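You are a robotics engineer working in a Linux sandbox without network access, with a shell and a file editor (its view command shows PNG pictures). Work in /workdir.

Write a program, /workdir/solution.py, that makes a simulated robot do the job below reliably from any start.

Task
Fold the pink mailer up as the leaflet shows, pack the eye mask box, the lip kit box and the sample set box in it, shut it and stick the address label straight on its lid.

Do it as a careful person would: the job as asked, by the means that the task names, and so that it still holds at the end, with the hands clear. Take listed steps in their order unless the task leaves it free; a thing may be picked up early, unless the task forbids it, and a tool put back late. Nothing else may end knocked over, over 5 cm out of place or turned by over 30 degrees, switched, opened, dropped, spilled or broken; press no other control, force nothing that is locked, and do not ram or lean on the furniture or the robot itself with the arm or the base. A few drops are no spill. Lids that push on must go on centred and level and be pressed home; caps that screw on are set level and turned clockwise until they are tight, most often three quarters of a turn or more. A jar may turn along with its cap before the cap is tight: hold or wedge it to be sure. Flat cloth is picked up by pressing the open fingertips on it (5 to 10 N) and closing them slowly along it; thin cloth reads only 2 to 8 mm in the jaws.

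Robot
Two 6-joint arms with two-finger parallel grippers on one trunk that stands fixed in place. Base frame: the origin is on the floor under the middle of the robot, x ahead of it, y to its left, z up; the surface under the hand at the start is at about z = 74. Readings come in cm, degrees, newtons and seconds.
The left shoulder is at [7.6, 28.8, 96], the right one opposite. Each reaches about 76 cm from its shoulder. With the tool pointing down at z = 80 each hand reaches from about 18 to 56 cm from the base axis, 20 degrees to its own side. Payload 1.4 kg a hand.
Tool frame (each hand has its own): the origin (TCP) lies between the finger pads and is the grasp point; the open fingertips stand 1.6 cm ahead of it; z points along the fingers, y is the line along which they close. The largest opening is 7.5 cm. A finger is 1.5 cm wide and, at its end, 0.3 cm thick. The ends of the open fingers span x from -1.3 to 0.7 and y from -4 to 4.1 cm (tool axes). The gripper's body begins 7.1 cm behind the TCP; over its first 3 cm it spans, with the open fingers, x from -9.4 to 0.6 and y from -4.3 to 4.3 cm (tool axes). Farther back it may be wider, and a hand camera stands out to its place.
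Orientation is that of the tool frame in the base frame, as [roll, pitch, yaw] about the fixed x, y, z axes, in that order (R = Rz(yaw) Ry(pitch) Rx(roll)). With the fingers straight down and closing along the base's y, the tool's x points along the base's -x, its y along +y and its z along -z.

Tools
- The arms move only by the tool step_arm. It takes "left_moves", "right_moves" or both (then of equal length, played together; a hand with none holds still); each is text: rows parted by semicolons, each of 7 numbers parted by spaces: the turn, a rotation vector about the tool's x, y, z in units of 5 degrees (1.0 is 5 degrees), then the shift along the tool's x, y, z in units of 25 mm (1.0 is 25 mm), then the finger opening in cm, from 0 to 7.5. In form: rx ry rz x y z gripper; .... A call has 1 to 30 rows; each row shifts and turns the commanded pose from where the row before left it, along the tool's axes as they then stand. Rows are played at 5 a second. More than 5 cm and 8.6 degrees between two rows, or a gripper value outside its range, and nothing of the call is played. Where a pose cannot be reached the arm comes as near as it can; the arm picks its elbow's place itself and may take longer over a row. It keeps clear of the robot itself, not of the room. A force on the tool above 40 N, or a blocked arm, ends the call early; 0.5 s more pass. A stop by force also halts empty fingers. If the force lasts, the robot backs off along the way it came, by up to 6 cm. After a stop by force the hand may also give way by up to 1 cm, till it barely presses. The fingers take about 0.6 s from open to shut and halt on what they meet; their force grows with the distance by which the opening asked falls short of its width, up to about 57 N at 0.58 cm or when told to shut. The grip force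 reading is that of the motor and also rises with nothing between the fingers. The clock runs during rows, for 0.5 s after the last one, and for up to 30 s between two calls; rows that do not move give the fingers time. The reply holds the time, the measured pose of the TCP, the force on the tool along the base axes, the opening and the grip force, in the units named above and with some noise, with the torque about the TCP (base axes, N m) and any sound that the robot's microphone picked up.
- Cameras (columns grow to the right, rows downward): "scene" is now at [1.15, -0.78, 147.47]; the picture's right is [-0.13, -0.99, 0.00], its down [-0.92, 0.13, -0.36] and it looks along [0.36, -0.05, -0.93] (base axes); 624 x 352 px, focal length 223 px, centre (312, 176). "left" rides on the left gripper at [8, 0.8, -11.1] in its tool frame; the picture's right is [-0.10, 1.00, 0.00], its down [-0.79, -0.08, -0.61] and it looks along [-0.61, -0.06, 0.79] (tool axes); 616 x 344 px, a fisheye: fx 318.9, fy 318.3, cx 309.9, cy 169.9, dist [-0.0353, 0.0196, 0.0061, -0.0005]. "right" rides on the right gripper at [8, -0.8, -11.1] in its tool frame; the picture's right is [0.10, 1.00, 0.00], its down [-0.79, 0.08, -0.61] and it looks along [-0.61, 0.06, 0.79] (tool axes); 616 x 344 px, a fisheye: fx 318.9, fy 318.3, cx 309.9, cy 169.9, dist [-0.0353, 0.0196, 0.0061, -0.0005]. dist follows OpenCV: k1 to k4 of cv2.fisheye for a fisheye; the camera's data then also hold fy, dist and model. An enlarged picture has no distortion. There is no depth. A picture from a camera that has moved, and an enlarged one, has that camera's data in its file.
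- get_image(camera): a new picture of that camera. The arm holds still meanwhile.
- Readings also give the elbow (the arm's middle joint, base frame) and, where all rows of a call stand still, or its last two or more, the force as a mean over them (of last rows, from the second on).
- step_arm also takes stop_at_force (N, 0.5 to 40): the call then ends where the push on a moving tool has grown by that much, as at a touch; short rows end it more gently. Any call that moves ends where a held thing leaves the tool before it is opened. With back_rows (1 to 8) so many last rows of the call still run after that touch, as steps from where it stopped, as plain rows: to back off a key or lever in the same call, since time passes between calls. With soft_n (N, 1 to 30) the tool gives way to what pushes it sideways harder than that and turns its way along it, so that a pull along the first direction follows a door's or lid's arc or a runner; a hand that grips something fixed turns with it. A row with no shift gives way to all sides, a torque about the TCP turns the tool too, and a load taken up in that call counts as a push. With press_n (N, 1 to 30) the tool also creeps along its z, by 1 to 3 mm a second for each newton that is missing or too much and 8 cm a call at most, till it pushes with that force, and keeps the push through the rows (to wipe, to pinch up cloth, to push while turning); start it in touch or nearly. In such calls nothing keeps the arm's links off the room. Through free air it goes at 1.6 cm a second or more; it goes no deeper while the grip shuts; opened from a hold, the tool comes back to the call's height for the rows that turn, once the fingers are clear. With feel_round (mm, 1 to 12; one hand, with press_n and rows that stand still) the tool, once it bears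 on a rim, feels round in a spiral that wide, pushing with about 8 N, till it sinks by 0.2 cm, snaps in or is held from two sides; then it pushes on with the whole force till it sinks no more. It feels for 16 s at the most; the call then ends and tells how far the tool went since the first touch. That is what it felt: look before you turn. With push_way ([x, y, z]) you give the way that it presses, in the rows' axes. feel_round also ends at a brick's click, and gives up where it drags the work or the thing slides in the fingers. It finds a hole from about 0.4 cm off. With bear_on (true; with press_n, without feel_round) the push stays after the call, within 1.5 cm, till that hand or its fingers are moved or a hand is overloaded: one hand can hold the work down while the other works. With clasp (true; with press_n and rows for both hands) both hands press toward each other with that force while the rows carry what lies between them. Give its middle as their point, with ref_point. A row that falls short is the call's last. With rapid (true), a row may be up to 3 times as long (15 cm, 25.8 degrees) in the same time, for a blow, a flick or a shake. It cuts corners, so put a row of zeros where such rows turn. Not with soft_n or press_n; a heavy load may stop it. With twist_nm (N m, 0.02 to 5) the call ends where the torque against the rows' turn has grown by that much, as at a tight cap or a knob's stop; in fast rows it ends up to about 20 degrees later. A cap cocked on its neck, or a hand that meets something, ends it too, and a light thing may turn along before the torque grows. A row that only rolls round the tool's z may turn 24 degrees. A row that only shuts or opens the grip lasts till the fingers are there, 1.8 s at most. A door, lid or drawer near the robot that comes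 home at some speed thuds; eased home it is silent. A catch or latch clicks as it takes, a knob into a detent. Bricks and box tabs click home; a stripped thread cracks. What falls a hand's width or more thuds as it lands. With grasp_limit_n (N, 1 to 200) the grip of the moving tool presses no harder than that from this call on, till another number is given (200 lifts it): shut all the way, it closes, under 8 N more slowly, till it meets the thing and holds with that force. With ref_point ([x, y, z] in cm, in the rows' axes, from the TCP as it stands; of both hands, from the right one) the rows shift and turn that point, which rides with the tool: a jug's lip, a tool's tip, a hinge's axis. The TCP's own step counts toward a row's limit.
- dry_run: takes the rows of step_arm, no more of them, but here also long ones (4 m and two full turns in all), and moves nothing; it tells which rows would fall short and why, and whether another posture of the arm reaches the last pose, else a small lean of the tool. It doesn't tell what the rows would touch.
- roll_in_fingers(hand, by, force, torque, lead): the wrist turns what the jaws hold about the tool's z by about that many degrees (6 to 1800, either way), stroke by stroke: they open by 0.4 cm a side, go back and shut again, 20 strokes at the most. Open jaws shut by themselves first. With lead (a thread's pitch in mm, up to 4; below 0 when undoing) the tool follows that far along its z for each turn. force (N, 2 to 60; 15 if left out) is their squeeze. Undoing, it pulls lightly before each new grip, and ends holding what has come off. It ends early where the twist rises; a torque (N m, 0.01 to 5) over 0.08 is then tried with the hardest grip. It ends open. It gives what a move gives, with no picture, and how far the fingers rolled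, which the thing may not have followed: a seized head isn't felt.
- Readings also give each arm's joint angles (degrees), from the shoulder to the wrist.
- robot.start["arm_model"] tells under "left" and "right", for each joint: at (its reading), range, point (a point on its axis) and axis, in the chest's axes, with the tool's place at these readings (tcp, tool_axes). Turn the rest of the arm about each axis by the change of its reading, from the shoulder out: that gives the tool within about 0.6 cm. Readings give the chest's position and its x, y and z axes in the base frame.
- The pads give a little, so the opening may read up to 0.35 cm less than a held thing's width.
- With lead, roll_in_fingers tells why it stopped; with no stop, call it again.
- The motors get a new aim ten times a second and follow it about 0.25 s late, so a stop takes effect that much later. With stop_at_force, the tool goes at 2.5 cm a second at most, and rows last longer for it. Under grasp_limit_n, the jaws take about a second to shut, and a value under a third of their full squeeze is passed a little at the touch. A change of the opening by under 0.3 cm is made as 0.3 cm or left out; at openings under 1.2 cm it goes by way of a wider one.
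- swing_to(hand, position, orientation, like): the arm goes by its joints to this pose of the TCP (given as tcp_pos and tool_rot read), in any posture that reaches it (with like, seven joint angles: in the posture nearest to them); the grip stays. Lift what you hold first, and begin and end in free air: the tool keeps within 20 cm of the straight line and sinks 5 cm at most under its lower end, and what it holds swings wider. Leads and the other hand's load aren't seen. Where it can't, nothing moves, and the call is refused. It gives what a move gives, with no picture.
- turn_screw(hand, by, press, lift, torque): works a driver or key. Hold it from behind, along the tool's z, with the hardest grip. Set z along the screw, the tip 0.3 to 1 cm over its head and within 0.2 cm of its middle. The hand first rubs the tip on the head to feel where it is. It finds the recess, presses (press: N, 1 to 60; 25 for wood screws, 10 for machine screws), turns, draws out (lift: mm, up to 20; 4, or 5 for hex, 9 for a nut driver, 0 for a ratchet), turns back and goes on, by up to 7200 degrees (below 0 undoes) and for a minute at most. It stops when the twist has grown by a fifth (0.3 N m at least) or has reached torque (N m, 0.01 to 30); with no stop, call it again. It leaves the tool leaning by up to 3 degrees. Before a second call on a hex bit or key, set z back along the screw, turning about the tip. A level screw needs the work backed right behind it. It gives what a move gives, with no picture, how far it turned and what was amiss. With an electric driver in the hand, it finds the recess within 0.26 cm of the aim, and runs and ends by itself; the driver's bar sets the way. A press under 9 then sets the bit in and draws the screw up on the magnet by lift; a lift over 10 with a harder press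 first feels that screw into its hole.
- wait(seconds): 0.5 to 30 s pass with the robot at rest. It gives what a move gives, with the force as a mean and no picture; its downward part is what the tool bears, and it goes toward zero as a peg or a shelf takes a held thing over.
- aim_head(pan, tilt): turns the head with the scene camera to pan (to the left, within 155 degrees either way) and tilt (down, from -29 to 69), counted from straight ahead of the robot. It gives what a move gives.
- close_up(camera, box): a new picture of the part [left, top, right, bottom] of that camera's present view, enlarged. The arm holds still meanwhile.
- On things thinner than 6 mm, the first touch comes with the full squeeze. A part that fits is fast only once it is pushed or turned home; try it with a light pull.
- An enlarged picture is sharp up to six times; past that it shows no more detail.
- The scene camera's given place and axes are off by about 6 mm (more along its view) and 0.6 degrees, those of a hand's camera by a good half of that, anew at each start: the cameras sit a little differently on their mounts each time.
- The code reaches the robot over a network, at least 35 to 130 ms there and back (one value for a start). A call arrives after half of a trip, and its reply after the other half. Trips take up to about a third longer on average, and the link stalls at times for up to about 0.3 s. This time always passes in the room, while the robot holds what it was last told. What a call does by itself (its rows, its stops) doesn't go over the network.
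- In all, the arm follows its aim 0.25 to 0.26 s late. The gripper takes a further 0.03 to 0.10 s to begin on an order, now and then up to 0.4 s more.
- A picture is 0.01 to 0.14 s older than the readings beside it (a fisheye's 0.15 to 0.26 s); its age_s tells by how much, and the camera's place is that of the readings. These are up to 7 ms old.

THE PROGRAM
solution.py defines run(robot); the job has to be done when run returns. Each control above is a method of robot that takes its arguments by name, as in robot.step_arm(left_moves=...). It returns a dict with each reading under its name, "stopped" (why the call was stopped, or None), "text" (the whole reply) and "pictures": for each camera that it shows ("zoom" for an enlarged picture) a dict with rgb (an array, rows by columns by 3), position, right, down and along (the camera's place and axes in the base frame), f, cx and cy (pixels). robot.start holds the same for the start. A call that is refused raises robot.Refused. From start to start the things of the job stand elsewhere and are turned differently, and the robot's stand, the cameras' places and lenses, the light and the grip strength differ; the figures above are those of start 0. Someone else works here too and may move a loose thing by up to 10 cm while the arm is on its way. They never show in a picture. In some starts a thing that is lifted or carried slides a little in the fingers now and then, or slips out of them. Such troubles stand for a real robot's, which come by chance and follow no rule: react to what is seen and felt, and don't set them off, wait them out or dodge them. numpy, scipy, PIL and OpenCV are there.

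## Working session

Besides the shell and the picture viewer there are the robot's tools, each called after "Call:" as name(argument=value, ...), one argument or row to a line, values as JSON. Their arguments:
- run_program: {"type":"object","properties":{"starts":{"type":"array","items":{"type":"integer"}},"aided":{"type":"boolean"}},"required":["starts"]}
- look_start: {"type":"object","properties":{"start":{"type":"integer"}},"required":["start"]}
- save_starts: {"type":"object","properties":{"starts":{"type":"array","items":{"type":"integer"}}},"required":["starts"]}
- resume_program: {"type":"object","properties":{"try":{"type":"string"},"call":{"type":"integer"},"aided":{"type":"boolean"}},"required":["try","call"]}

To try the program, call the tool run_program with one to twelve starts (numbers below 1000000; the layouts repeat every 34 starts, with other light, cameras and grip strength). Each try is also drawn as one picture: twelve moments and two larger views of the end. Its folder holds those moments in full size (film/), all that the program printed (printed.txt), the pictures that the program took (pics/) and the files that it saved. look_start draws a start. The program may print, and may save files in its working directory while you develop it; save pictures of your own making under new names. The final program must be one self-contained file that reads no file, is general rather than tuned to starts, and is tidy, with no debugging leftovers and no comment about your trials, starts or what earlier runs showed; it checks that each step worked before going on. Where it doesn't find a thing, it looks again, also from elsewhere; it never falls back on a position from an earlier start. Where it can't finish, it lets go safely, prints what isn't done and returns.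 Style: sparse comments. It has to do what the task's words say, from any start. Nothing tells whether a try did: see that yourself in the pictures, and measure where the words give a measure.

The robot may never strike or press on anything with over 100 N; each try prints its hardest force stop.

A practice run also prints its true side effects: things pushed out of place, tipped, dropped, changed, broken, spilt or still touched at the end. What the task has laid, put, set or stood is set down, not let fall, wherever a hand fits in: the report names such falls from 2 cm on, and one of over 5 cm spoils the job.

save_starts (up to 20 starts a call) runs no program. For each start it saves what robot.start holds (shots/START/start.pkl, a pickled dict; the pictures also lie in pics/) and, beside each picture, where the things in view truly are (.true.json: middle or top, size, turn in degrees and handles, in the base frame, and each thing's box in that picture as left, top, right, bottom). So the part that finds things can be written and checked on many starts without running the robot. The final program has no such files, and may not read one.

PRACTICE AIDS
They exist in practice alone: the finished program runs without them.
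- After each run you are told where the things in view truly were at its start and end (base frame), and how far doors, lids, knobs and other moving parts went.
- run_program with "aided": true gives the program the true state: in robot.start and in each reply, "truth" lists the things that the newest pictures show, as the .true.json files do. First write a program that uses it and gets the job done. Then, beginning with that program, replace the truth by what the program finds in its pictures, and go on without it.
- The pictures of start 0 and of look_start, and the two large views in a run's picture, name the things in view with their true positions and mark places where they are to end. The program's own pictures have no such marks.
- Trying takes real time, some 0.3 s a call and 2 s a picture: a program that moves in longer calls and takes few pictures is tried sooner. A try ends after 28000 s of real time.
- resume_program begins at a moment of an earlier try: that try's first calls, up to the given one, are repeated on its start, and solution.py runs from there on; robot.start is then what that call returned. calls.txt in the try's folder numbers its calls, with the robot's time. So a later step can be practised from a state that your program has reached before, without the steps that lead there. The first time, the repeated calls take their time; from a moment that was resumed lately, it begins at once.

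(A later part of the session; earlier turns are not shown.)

```bash
cd /workdir && cat src/i_sides.py src/y_run.py src/f_job.py
```

```text
def carry_box(job, arm, x, y, yaw, free=None, press=5):
    """Carry the mailer by the pinch that the arm has on it, and press it on the table."""
    m, pose = job.m, arm.pose.opened(0)
    goal = Mailer.lying(x, y, yaw, m.angles)
    there = pose.carried(m, goal)
    job.rig.go(arm, pose.moved(1.5 * Z), there.moved(1.5 * Z), there.pushing(-press * Z), speed=1.5)
    job.m = goal
    job.look(free or dict(front=2, back=4, lid=1))


def flap_pose(m, side, u, z, grip, tilt, lean):
    """The inner fingertip at that place in the middle of a side flap."""
    return at(m(side * u, -0.3, z), side_tool(m, side, tilt, lean), grip, side)


def flap_approach(m, side):
    under = flap_pose(m, side, 20, 1.8, 0, 52, 10)
    return [under.moved(4.0 * side * m.R[:, 0] + height * Z) for height in (8, 1.5)] + [under]


def side_pose(m, side, grip, tilt=0, height=1.5):
    """A pinch of the folded side wall from above."""
    return at(m(side * 8.95, -0.3, height), side_tool(m, side, tilt, 25), grip)


def roll_side(job, side):
    """Roll a side flap over the ears and squeeze it till its tabs click into the floor; False if they do not."""
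    rig, m, arm, end = job.rig, job.m, job.arm(side), "LR"[side > 0]
    holder, hold = arm.other, arm.other.goal
    aside = at(hold.p + hold.R @ TIP, turn(-5 * side * m.R[:, 1]) @ hold.R, 0, push=hold.push)
    above, *under = flap_approach(m, side)

    def poses(*places):
        return [flap_pose(m, side, *place) for place in places]

    rig.move({holder: [aside.moved(4 * Z)], arm: [above.freely()]}, speed=1.5)
    rig.go(arm, *under)
    see(job, "lifted")  #D
    rig.move({holder: [hold], arm: poses((19.2, 4.2, 0, 52, 12))}, speed=1.0, together=True)
    see(job, "under")  #D
    over = poses((17.1, 7.7, 0, 52, 14), (13.7, 10.2, 1, 52, 16), (10.2, 11, 4, 52, 18), (7.8, 10.4, 6.5, 54, 20),
                 (6.5, 8.8, 7, 56, 20), (6.5, 7.2, 6.6, 58, 20), (6.9, 6, 6, 60, 20))
    rig.go(arm, *over[:-1], over[-1].pushing(-5 * Z), speed=1.5)
    peek(job, arm, "pressed")  #D
    clicks = rig.clicks
    for pose in poses((5.6, 5.2, 6, 40, 22), (5, 3.8, 5.6, 20, 24), (5.6, 2.4, 4.4, 5, 25), (6.6, 1.7, 3.2, 0, 25), (7.9, 1.6, 1.6, 0, 25)):
        rig.go(arm, pose, speed=1.0, spin=5)
    peek(job, arm, "low")  #D
    for _ in range(4):
        rig.go(arm, *[side_pose(m, side, 0)] * 3, grasp_limit_n=200)
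        print("   squeezed", arm.opening)  #D
        if not DOUBLE < arm.opening < 2.5:
            break
        rig.move({arm: [side_pose(m, side, 0, -11).pushing(-9 * Z)], holder: [aside]}, spin=3, together=True)
        rig.go(arm, side_pose(m, side, 1.5, -11), side_pose(m, side, 2.2, -11))
        rig.move({arm: [side_pose(m, side, 2.2)], holder: [hold]}, together=True)
        peek(job, arm, "open")  #D
        if rig.clicks > clicks:
            job.m = m.bent(**{"outer" + end: 90, "top" + end: 85, "inner" + end: 95})
            return True
    release(job, arm, opening=5, back=10)
    job.m = m.bent(**{"outer" + end: 45, "top" + end: 45, "inner" + end: 20})
    job.park(arm)
    job.look({"outer" + end: 13, "top" + end: 13, "inner" + end: 8})
    return False


def left_side(job):
    for _ in range(4):
        carry_box(job, job.right, 39, job.left_y, -88, dict(front=13, back=4, lid=1))
        if job.m["front"] > 80:
            fold_ears(job, -1)
            if walls_upright(job) and roll_side(job, -1):
                return
        if not walls_upright(job):
            take_stock(job)
            raise_front_wall(job)
            clamp_walls(job)
    raise Failed("the left wall did not click home")


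def hold_left_wall(job):
    for _ in range(3):
        pinch = side_pose(job.m, -1, 0, height=2.5)
        if job.left.opening > 2.5:
            job.rig.go(job.left, pinch.opened(3).back(8).freely())
        job.rig.go(job.left, pinch.opened(3), *[pinch] * 3, speed=2)
        print("   left wall", job.left.opening)  #D
        if DOUBLE < job.left.opening < 1.4:
            return
        release(job, job.left, opening=4, back=9)
        job.park(job.left)
        job.look(dict(front=2, back=4, lid=1), shift=2, spin=6)
    raise Failed("the left wall was missed")


def right_side(job):
    hold_left_wall(job)
    release(job, job.right, back=9)
    job.park(job.right)
    job.look(dict(front=2, back=4, lid=1))
    for _ in range(4):
        if job.left.opening < DOUBLE:
            release(job, job.left, opening=4, back=9)
            job.look(dict(front=2, back=4, lid=1), shift=2, spin=6)
            hold_left_wall(job)
        carry_box(job, job.left, 39, 3, -92, dict(front=2, back=4, lid=1, earBR=8, earFR=8))
        fold_ears(job, 1)
        if job.left.opening > DOUBLE and roll_side(job, 1):
            release(job, job.left, job.right, back=9)
            job.park(job.left, job.right)
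            job.look(dict(front=1, back=4, lid=2, wingL=4, wingR=6, tuck=2))
            return
    raise Failed("the right wall did not click home")


STEPS = [survey, choose_places, clear_cartons, fetch_blank, crease_back_wall, raise_front_wall, clamp_walls, left_side, right_side, pack, fold_wings, tuck_in, stick_label]
class Job:
    """The robot and what it knows of the things on the table."""

    def __init__(self, robot):
        self.rig = Rig(robot)
        self.rig.obstacles = self.obstacles
        self.left, self.right = self.rig.left, self.rig.right
        self.m = self.table = self.label = None
        self.wall, self.leaflet, self.cartons = [], [], {}
        self.shift, self.left_y = np.zeros(2), 0.0

    def fixtures(self):
        return self.wall + self.leaflet + (self.label.blocks if self.label else [])

    def things(self):
        return self.fixtures() + [carton.block for carton in self.cartons.values()]

    def obstacles(self):
        return self.things() + (self.m.blocks() if self.m else [])

    def arm(self, side):
        """The arm on that side of the mailer; +1 is its right."""
        return self.right if side > 0 else self.left

    def place(self, x, y, yaw):
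        """The mailer at a working place, shifted clear of the things around."""
        return Mailer.lying(*(self.shift + (x, y)), yaw, self.m.angles)

    def park(self, *arms):
        self.rig.move({arm: [arm.rest] for arm in arms})

    def spread_arms(self):
        self.rig.move({arm: [at(V(4, 58 * arm.side, 98), ori(95 * arm.side)).freely()] for arm in (self.left, self.right)})

    def views(self, centre, half):
        """Ever new views of a place: enlarged, past the spread arms, with the head turned, and from the hands."""
        rig = self.rig
        yield rig.scene_view(centre, half)
        self.spread_arms()
        yield rig.scene_view(centre, half)
        for pan in (25, -25, 0):
            rig.call("aim_head", pan=pan, tilt=62)
            yield rig.scene_view()
        arm = self.left if centre[1] > 0 else self.right
        for offset in ((0, 0), (-8, 12), (-8, -12)):
            spot = V(min(centre[0], 42), centre[1], TABLE + 26) + (*offset, 0)
            pose = at(spot, ori(bearing(spot - arm.points[0]), 20))
            if arm.rate([pose], self.obstacles()) > 2:
                rig.go(arm, pose.freely(), pose)
                yield rig.hand_view(arm)

    def find(self, name, finder, centre, half, enough=0.6):
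        for view in self.views(centre, half):
            thing, score = finder(view)
            print("   find", name, round(score, 2))  #D
            if score > enough:
                return thing
        raise Failed(f"the {name} was not found")

    def look(self, free=None, arm=None, shift=1.0, spin=3.0, lift=0.0, half=32):
        """Fit the mailer and its free creases {name: spread} to new pictures; returns how far it has strayed."""
        known, middle = self.m, self.m.rim().mean(0)
        views = [self.rig.scene_view(middle, half)] + ([self.rig.hand_view(arm)] if arm else [])
        fit = fit_creases(views, known, shift, spin, free or {}, lift)
        if fit.share < 0.45:
            views[0] = self.rig.scene_view(middle, 45)
            other = fit_creases(views, Silhouette(views[0], known).best_place(known), 1.5, 4.0, free or {}, lift)
            fit = other if other.count > 1.25 * fit.count else fit
        self.m = fit.mailer
        seen(self, views, fit, known, free)  #D
        return np.linalg.norm(self.m.centre - known.centre) + abs(wrap(self.m.yaw - known.yaw)) / 6


def map_room(job, view):
    job.table = table = find_table(view)
    job.wall = [Block(table.centre + V(table.half[0] + 5, 0, 30), np.eye(3), V(5, 100, 40))]
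    leaflet, share = find_leaflet(view, table)
    if share > 0.5:
        foot = Block(leaflet.centre - 13.3 * Z + 2 * unit(leaflet.R[:, 1] * (1, 1, 0)), rz(bearing(leaflet.R[:, 0])), V(21, 9.7, 0.5))
        job.leaflet = [leaflet, foot]


def calibration_views(job, arm):
    """Pictures of the flat blank from several postures of the arm."""
    m, views = job.m, []
    spots = sorted((m(u, v) for u, v in ((0, 0), (0, 6), (0, 12), (0, 18), (10, 0), (-10, 0))),
                   key=lambda p: np.linalg.norm(p[:2] - (45, 0)))
    for heading, tilt, roll, height in ((15, 10, 0, 15), (75, 12, 0, 10), (45, 30, 55, 9)):
        R = ori(-arm.side * heading, tilt, -arm.side * roll)
        sight = R @ unit(V(-7.4, 0, 12.7))
        poses = (at(p + sight * height / sight[2], R, 7.5) for p in spots)
        pose = next((pose for pose in poses if arm.rate([pose], job.things(), arm.other.aim) > 0.5), None)
        if pose:
            job.rig.go(arm, pose.freely(), pose)
            views.append(job.rig.hand_view(arm))
    job.park(arm)
    return views


def recast(job, view):
    """Correct the places that were found before the scene camera was calibrated."""
    things = [job.label, *job.cartons.values()]
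    pixels = [view.px(thing.centre) for thing in things]
    view.place()
    job.label, *cartons = (thing._replace(centre=view.on_level(px, thing.centre[2])) for thing, px in zip(things, pixels))
    job.cartons = {carton.name: carton for carton in cartons}
    map_room(job, view)


def survey(job):
    """Find everything on the table and calibrate the arms and the cameras against the flat blank."""
    rig = job.rig
    job.spread_arms()
    rig.call("aim_head", pan=0, tilt=62)
    whole = rig.scene_view()
    map_room(job, whole)
    job.label = job.find("address label", find_label, V(38, 42, TABLE + Label.HEIGHT), 34)
    for name in Carton.KINDS:
        locate_carton(job, name)
    job.m = job.find("mailer", find_blank, V(40, 5, TABLE), 60)
    for _ in range(3):
        job.look(shift=1.5, spin=4.0, half=42)
        views = [rig.scene_view(), rig.scene_view(job.m(0, 7), 42)]
        priors = {None: (np.zeros(6), np.diag(rig.HEAD_SPREAD ** -2.0))}
        for arm in (job.right, job.left):
            own = calibration_views(job, arm)
            priors[arm] = calibrate_camera(arm, own)
            views += own
        # All pictures must show the blank at one place.
        if job.look(half=42) < 0.6:
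            fit = fit_mailer(views, job.m, priors=priors)
            print("   calibrated", round(fit.share, 2), len(views), job.left.error[:6], job.right.error[:6])  #D
            if fit.share > 0.4:
                job.m = fit.mailer
                recast(job, whole)
                return
        rig.head_error, job.left.error, job.right.error = np.zeros(6), *np.zeros((2, len(Arm.SPREAD)))
        job.spread_arms()
    raise Failed("the cameras do not agree on the mailer's place")
```

```bash
cd /workdir && cat src/h_walls.py
```

```text
def ear_pose(m, angle, lean, grip=0, radius=2.4, height=2.9, slope=None, finger=0):
    """Fingers pointing at the back right ear's crease along the slope, their tips where it would be at that angle."""
    R, (c, s) = m.bent(earBR=angle if slope is None else slope).frame("earBR"), cs(lean)
    point = m.bent(earBR=angle).on("earBR", 8.98 + radius, 5.9 + height)
    return at(point, tool(R @ V(-c, -s, 0), R[:, 2]), grip, finger)


def scoop_pose(m, lean, angle, radius, slope=82):
    return ear_pose(m, angle, lean, 4, radius, slope=slope, finger=-1)


def handle_pose(m, angle, wall, grip=0):
    return ear_pose(m.bent(back=wall), angle, 34, grip, height=3.6)


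def side_tool(m, side, tilt, lean):
    """Fingers closing across a side wall, pointing inward by the tilt and towards the lid by the lean."""
    (c, s), (cl, sl) = cs(tilt), cs(lean)
    return tool(m.R @ V(-side * s * cl, sl, -c * cl), m.R @ V(-c, 0, side * s))


def front_pose(m, angle, grip, off=0.0):
    """The left hand's pinch of the front wall from above."""
    m = m.bent(front=angle)
    R, (c, s) = m.frame("front"), cs(32)
    return at(m.on("front", -4.5, -9.7, CARD / 2 + off), tool(R @ V(s, c, 0), R[:, 2]), grip)


def choose_places(job):
    """Shift the working places so that the blank and the left hand stay clear of the feeder, leaflet and wall."""
    blocks, blank = job.fixtures(), job.m

    def blank_room(shift):
        job.shift = shift
        rims = np.vstack([job.place(36, 1, -113).rim(), job.place(39, 1, -96).bent(back=60).rim()])
        return min(distance(blocks, rims).min(), 2.5) + shift @ (0.5, 0.15)

    def hand_room(y):
        m = Mailer.lying(39, y, -88, blank.angles).bent(back=88)
        return 0.1 * y + sum(min(*[job.left.clearance(job.left.joints_for(pose)[0], blocks, 0) for pose in way], 2.0)
                             for way in (flap_approach(m, -1), back_ear_way(m, -1)[:6]))

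    job.shift = max((V(x, y) for x in (0, -1, -2) for y in range(0, -9, -1)), key=blank_room)
    job.left_y = max(range(-4, -17, -2), key=hand_room)
    print("   places", job.shift, job.left_y)  #D


def drag_places(m, goal):
    return [m.towards(goal, share) for share in np.linspace(0, 1, 2 + int(apart(m, goal) / 3))]


def plan_scoop(job, goal):
    """The right hand's lean and the left hand's hold for taking the blank to the goal by its ear, or None."""
    m, things, arm = job.m, job.things(), job.right
    places = drag_places(m, goal)
    room = [distance(things, place.rim()).min() for place in places]
    if min(room) < min(1.0, room[0], room[-1]) - 0.3 or not on_table(job, m(16, 8.8), 1):
        return None
    for lean in (0, -8, 8, -15):
        poses = [scoop_pose(m, lean, *p) for p in ((0, 7), (56, 5.4), (3, 7, 48), (42, 2.4, 45))]
        way = [poses[0].moved(6 * Z), *poses, *[ear_pose(place, 45, lean) for place in places]]
        if arm.rate(way, things, floor=1.0) < 1.0:
            continue
        joints = [arm.joints_for(pose)[0] for pose in poses]
        if max(q[2] for q in joints[:2]) > 154:
            continue
        for point in (m(u, v, CARD) for u, v in ((-4, 5), (-7, 5), (-4, 8.8), (-11, 3))):
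            for tilt, swing in ((12, 8), (12, -30), (20, 0), (3, 0)):
                hold = at(point, ori(bearing(point - job.left.points[0]) + swing, tilt), 7)
                if all(job.left.rate([hold, hold.moved(8 * Z)], things, q, 1.5) > 1.5 for q in joints):
                    return lean, hold
    return None


def shove_blank(job):
    m, goal = job.m, job.place(36, -2, -100)
    edges = ((19, 5.5, Y), (19, -5.5, -Y), (22.4, 3, X), (22.4, -3, X), (7.7, 26, X), (13.5, 19.3, X), (3.5, 29.3, Y),
             (4, -12.1, -Y), (10, -11.9, -Y), (14.4, -8.5, X), (14.4, 8.5, X))
    contacts = [(m(k * u, v), m.R @ (normal * (k, 1, 1))) for u, v, normal in edges for k in (-1, 1)]
    place = shove(job, m, goal, contacts, m.rim(), 14.5, job.things())
    if not place:
        raise Failed("the blank cannot be brought within reach")
    job.m = m.placed(place.centre, place.R)
    job.look(shift=2, spin=8, half=42)


def scoop(job, lean, hold):
    """Lift the back right ear off the table and pinch it, while the left hand holds the blank; False if that missed."""
    rig, arm, left, planned = job.rig, job.right, job.left, job.m
    over = scoop_pose(planned, lean, 0, 7)
    rig.go(left, hold.moved(8 * Z).freely(), hold.moved(3 * Z))
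    rig.go(arm, over.moved(6 * Z).freely(), over.moved(3 * Z), over.moved(3 * Z))
    if job.look(dict(earBR=2 + planned["earBR"] / 2), arm) > 2.5:
        return False
    m, hold = job.m, hold.carried(planned, job.m)
    inward = -m.R[:, 0]

    def tip(*place):
        return scoop_pose(m, lean, *place)

    rig.move({left: [hold.moved(Z), hold, hold.pushing(-16 * Z)], arm: [tip(0, 7).moved(1.3 * Z)]}, speed=0.7)
    if m["earBR"] < 14:
        down, edge = tip(-0.5, 6.44), tip(-0.5, 5.44)
        rig.go(arm, down, down.pushing(-4 * Z), edge.pushing(-3 * Z), edge.pushing(6 * inward - 2.5 * Z), speed=0.7)
        rig.go(arm, *[tip(a, 5.44).pushing(6 * (cs(a / 2)[0] * inward - cs(a / 2)[1] * Z)) for a in range(4, 57, 4)])
        peek(job, arm, "lifted")  #D
        rig.go(arm, tip(45, 6.2), tip(25, 8, 65), speed=2)
    rig.go(arm, tip(3, 7, 48), speed=2)
    rig.go(arm, tip(4, 4.5, 48), tip(15, 3.2, 48), tip(42, 2.4, 45), speed=1)
    rig.go(arm, *[ear_pose(m, 45, lean, grip, finger=-1) for grip in (3, 2, 1)], *[ear_pose(m, 45, lean)] * 3)
    rig.go(left, hold.moved(Z), hold.moved(8 * Z), left.rest)
    job.m = m.bent(earBR=42)
    print("   scooped", lean, arm.opening)  #D
    return PINCHED < arm.opening < 1


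def release(job, *arms, opening=3.0, back=8.0):
    """Open the fingers where they are and draw them back."""
    poses = {arm: arm.pose.opened(max(opening, arm.opening)) for arm in arms}
    job.rig.move({arm: [pose] * 3 + [pose.back(back)] for arm, pose in poses.items()}, grasp_limit_n=200)


def fetch_blank(job):
    """Bring the flat blank to the working place; ends with its back right ear in the right hand."""
    rig, arm, goal = job.rig, job.right, job.place(36, 1, -113).bent(earBR=42)
    job.park(job.left, arm)
    job.look(half=42)
    for _ in range(8):
        for _ in range(12):
            plan = plan_scoop(job, goal)
            if plan:
                break
            shove_blank(job)
        if plan and scoop(job, *plan):
            lean = plan[0]
            rig.go(arm, *[ear_pose(m.bent(back=6), 45, lean) for m in drag_places(job.m, goal)], ear_pose(goal, 42, lean), speed=2)
            job.m = goal
            if arm.opening > PINCHED and job.look() < 3:
                m = job.m
                rig.go(arm, *[ear_pose(m, 42, lean, 1.5)] * 2, handle_pose(m, 42, 0, 1.5), *[handle_pose(m, 42, 0)] * 4)
                if arm.opening > PINCHED:
                    return
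        release(job, arm, back=4)
        job.park(job.left, arm)
        job.m = job.m.bent(earBR=min(job.m["earBR"], 12))
        job.look(dict(earBR=8), half=42)
    raise Failed("the blank could not be picked up")


def take_stock(job):
    """Let go of the mailer and see how its walls and ears have sprung back."""
    release(job, job.left, job.right, opening=4)
    job.park(job.left, job.right)
    job.m = Mailer.lying(*job.m.t[:2], job.m.yaw, job.m.angles).bent(front=42, back=42)
    job.look(dict(front=12, back=12), shift=2, spin=8, half=42)
    job.look(dict(front=3, back=4, lid=2, earBR=10, earFR=8, earBL=8, earFL=8), half=42)


def regain_ear(job):
    """Take the back right ear again where it stands."""
    rig, arm, m, wall = job.rig, job.right, job.m, job.m["back"]
    if wall < 16:
        return fetch_blank(job)
    wide = handle_pose(m, max(m["earBR"], 42 - wall / 3), wall, 5.5)
    rig.go(arm, wide.back(7).freely(), wide, speed=2)
    rig.go(arm, wide.opened(2), *[wide.opened(0)] * 4)
    print("   ear again", arm.opening)  #D


def crease_back_wall(job):
    """Fold the back wall well over by its ear and keep it there, so that it will stand by itself."""
    rig, arm = job.rig, job.right

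    def sweep(wall):
        m = first.towards(last, np.clip((wall - 20) / 70, 0, 1))
        return handle_pose(m, np.interp(wall, (0, 60, 90, 115), (42, 22, 10, 0)), wall)

    for _ in range(4):
        first, last = job.m, job.place(38, 0, -80)
        if arm.opening > PINCHED:
            rig.go(arm, *[sweep(wall) for wall in (*range(10, 141, 10), 145) if wall > first["back"]])
            see(job, "over")  #D
            rig.call("wait", seconds=25)
            rig.go(arm, *map(sweep, range(140, 79, -10)))
            job.m = last.bent(back=80, earBR=14)
        print("   creased", arm.opening)  #D
        if arm.opening > PINCHED:
            return
        take_stock(job)
        regain_ear(job)
    raise Failed("the back wall could not be creased")


def catch_front_wall(job):
    """Lean the back wall back till the floor tips up, take the front wall and set the floor down again."""
    rig, left, right = job.rig, job.left, job.right
    first, last = job.m, job.place(39, 1, -102)
    leaning = [handle_pose(first.towards(last, t), 14 + 10 * t, 80 - 40 * t) for t in np.linspace(0, 1, 6)]
    rig.go(right, *leaning, speed=2, spin=4)
    if right.opening < PINCHED:
        return False
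    job.m = last.placed(last.centre, turn(-26 * last.R[:, 0]) @ last.R).bent(back=66, earBR=24)
    job.look(dict(back=6, lid=3, front=2 + last["front"] / 4, wingR=8), lift=1.2)
    tipped = job.m
    wide = front_pose(tipped, 30, 7, -1.5)
    rig.go(left, wide.back(6).moved(6 * Z).freely(), wide.back(6), wide, speed=2)
    rig.go(left, *[front_pose(tipped, 30, *p) for p in ((5, -1), (3, -0.5), (1, 0), (0, 0), (0, 0), (0, 0))])
    print("   front", left.opening)  #D
    if left.opening < PINCHED:
        release(job, left, opening=7)
        job.park(left)
        rig.go(right, *leaning[::-1], speed=2, spin=4)
        job.m = first
        return False
    flat, shares = job.place(39, 1, -96), np.linspace(0, 1, 8)
    rig.move({left: [front_pose(tipped.towards(flat, t), 30 + 62 * t, 0) for t in shares],
              right: [handle_pose(last.towards(flat, t), 24, 40 + 50 * t, 1.5) for t in shares]}, together=True)
    job.m = flat.bent(back=75, earBR=15)
    release(job, right, back=6)
    job.park(right)
    see(job, "lowered")  #D
    return left.opening > PINCHED


def regain_front_wall(job):
    """Pinch a front wall that has sprung back half way, and bring it upright to the working place."""
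    rig, left, m, angle = job.rig, job.left, job.m, job.m["front"]
    rig.go(left, front_pose(m, angle, 5).back(7).freely(), front_pose(m, angle, 5), speed=2)
    rig.go(left, front_pose(m, angle, 2), *[front_pose(m, angle, 0)] * 4)
    print("   front regained", left.opening)  #D
    if left.opening < PINCHED:
        return False
    job.m = job.place(42, 0, -99)
    rig.go(left, *[front_pose(m.towards(job.m, t), angle + (92 - angle) * t, 0) for t in np.linspace(0, 1, 8)], speed=1.5)
    return left.opening > PINCHED


def raise_front_wall(job):
    """Ends with the left hand holding the front wall upright and the floor down on the table."""
    rig, left = job.rig, job.left
    for _ in range(5):
        if regain_front_wall(job) if job.m["front"] > 32 else catch_front_wall(job):
            rig.go(left, left.goal.pushing(-6 * Z), speed=1)
            rig.go(left, left.pose.opened(0), *[left.pose.opened(1.5)] * 3)
            job.m = job.m.bent(front=68)
            job.look(dict(front=8, back=8, lid=1, earBR=10, wingR=8))
            m = job.m = job.m.bent(front=90)
            rig.go(left, front_pose(m, 85, 1.5), *[front_pose(m, 91, 0)] * 4, front_pose(m, 91, 0).pushing(-3 * Z))
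            print("   front again", left.opening)  #D
            if left.opening > PINCHED:
                return
        take_stock(job)
        if job.m["front"] <= 32:
            regain_ear(job)
            crease_back_wall(job)
    raise Failed("the front wall could not be raised")


def back_ear_way(m, side):
    """Poses in which a fingertip pushes a back ear right round; low down where the wall is loose, or it would open."""
    name, loose, outward = "earB" + "LR"[side > 0], m["back"] < 82, side * m.R[:, 0]
    m = m.bent(back=63) if loose else m
    way = [at(m.bent(**{name: a}).on(name, side * 12.4, 7.5 if loose else 8.3, -0.35),
              side_tool(m, side, 45, np.interp(a, (0, 130), (18 * (side < 0), 42))), 0) for a in (-20, *range(0, 166 if loose else 196, 15))]
    return [way[0].moved(5 * outward + 5 * Z).freely(), way[0].moved(3 * outward), *way]


def front_ear_way(m, side):
    def tip(angle):
        c, s = cs(angle)
        height, tilt, lean = (3.8, 20, np.interp(angle, (0, 120), (10, 0))) if side > 0 else (4.6, 35, 16)
        return at(m(side * (9 + 3.6 * c + 0.4 * s), -5.9 + 3.6 * s - 0.6 * c, height), side_tool(m, side, tilt, lean), 0)

    return [tip(-30).moved(8 * Z).freely(), tip(-30).moved(3 * Z), *map(tip, range(-30, 181, 15))]


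def push_ear(job, side, way, seconds):
    rig, arm = job.rig, job.arm(side)
    rig.go(arm, *way[:3])
    rig.go(arm, *way[3:], speed=2)
    see(job, "ear", (4 * side, 0, 3), 20)  #D
    rig.call("wait", seconds=seconds)
    rig.go(arm, *way[:6:-1], way[7].moved(5 * side * job.m.R[:, 0] + 7 * Z))


def fold_ears(job, side, enough=80):
    back, front = "earB" + "LR"[side > 0], "earF" + "LR"[side > 0]
    for seconds in (1, 12, 20):
        if min(job.m[back], job.m[front]) >= enough:
            return
        if job.m[back] < enough:
            loose = job.m["back"] < 82
            push_ear(job, side, back_ear_way(job.m, side), seconds + 9 * loose)
            job.m = job.m.bent(back=61 if loose else job.m["back"], **{back: 82})
        if job.m[front] < enough:
            push_ear(job, side, front_ear_way(job.m, side), seconds)
            job.m = job.m.bent(**{front: 88})
        job.park(job.arm(side))
        job.look({"front": 2, "back": 5, "lid": 1, "wingR": 5, back: 12, front: 12}, half=28)
    if min(job.m[back], job.m[front]) < enough - 8:
        raise Failed("an ear does not stay folded")


def pull_back_wall(job):
    """Pinch the back right ear from above and pull its wall upright; it falls back less far than before."""
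    rig, arm, m = job.rig, job.right, job.m

    def ear(wall, grip, angle=90):
        return at(m.bent(back=wall, earBR=angle).on("earBR", 12.18, 9.1), side_tool(m, 1, 0, 35 + 0.4 * (wall - 90)), grip)

    wide = ear(m["back"], 5, m["earBR"])
    rig.go(arm, wide.back(8).freely(), wide)
    rig.go(arm, ear(m["back"], 2), *[ear(m["back"], 0)] * 4, grasp_limit_n=200)
    print("   back ear", arm.opening)  #D
    if arm.opening > PINCHED:
        rig.go(arm, *[ear(wall, 0) for wall in (*np.linspace(m["back"], 94, 5), 94)])
        see(job, "pulled", (4, 0, 3), 20)  #D
        rig.go(arm, *[ear(84, 0)] * 2)
        job.m = m.bent(back=76)
    release(job, arm, back=7)
    job.look(dict(front=2, back=5, earBR=8, earFR=6))


def clamp_ears(job, overlap):
    """Pinch both right ears lightly, drag the back one down till its wall is upright and grip; False if it is not."""
    rig, arm, m = job.rig, job.right, job.m

    def both(wall, grip):
        """Only the last centimetre of the fingers grips, so their tips have to be in the gap between the ears."""
        point = m.bent(back=wall, earBR=90).on("earBR", 14.42 + overlap, 7.2)
        return at(point, side_tool(m, 1, 0, 22 + 0.4 * (wall - 77)), grip)

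    wall = m["back"]
    wide = both(wall, 6).moved(2.5 * max(cs(m["earBR"])[0], 0) * m.R[:, 0])
    rig.go(arm, wide.back(9).freely(), wide)
    rig.settle(arm, both(wall, 1.5))
    start = arm.goal
    # The first touch on thin card is often harder than asked for.
    for opening in (1.5, 1.9, 1.3, 1.7, 2.1, 1.4, 1.8, 2.2, 1.6, 2.0):
        rig.go(arm, *[start.opened(opening)] * 3, grasp_limit_n=4)
        rig.go(arm, *[start.opened(0)] * 7, grasp_limit_n=1)
        print("   both ears", arm.opening, arm.squeeze)  #D
        if arm.squeeze < 9:
            break
    for _ in range(9):
        short = 87 - job.m["back"]
        if abs(short) < 2.5 or wall > 106 or not PINCHED < arm.opening < DOUBLE:
            break
        wall += np.sign(short) * np.clip(0.7 * abs(short) + 4 * (wall == m["back"]), 3, 10)
        rig.go(arm, *[both(wall, 0).moved(start.p - both(m["back"], 0).p)] * 2, speed=0.5)
        job.look(dict(back=5, lid=0.5), shift=0.3, spin=1)
    print("   dragged", arm.opening, arm.squeeze, wall)  #D
    rig.go(arm, *[arm.goal] * 5, grasp_limit_n=200)
    print("   clamped", arm.opening, m.local(arm.tip()))  #D
    return PINCHED < arm.opening < DOUBLE and 83 < job.m["back"] < 91


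def clamp_walls(job):
    """With the left hand on the front wall, get both walls upright in one pinch of the right hand."""
    for overlap in (0.45, 0.7, 0.25, 0.55, 0.9, 0.35):
        fold_ears(job, 1, 66)
        if job.m["back"] < 72:
            pull_back_wall(job)
        if job.m["back"] < 69:
            continue
        if clamp_ears(job, overlap):
            release(job, job.left, opening=2)
            job.park(job.left)
            job.m = job.m.bent(front=89, earBR=88, earFR=88)
            if walls_upright(job):
                return
            take_stock(job)
            raise_front_wall(job)
        else:
            release(job, job.right, back=9)
            job.m = job.m.bent(back=min(job.m["back"], 75))
            job.look(dict(front=2, back=6, earBR=8, earFR=6))
    raise Failed("the back wall could not be set upright")


def walls_upright(job):
    """Whether the right hand still has both ears; a wall that it has lost springs far back."""
    job.m = job.m.bent(front=89)
    job.look(dict(front=13, back=4, lid=1), spin=5)
    return job.right.opening > PINCHED and job.m["front"] > 80 and job.m["back"] > 81
```

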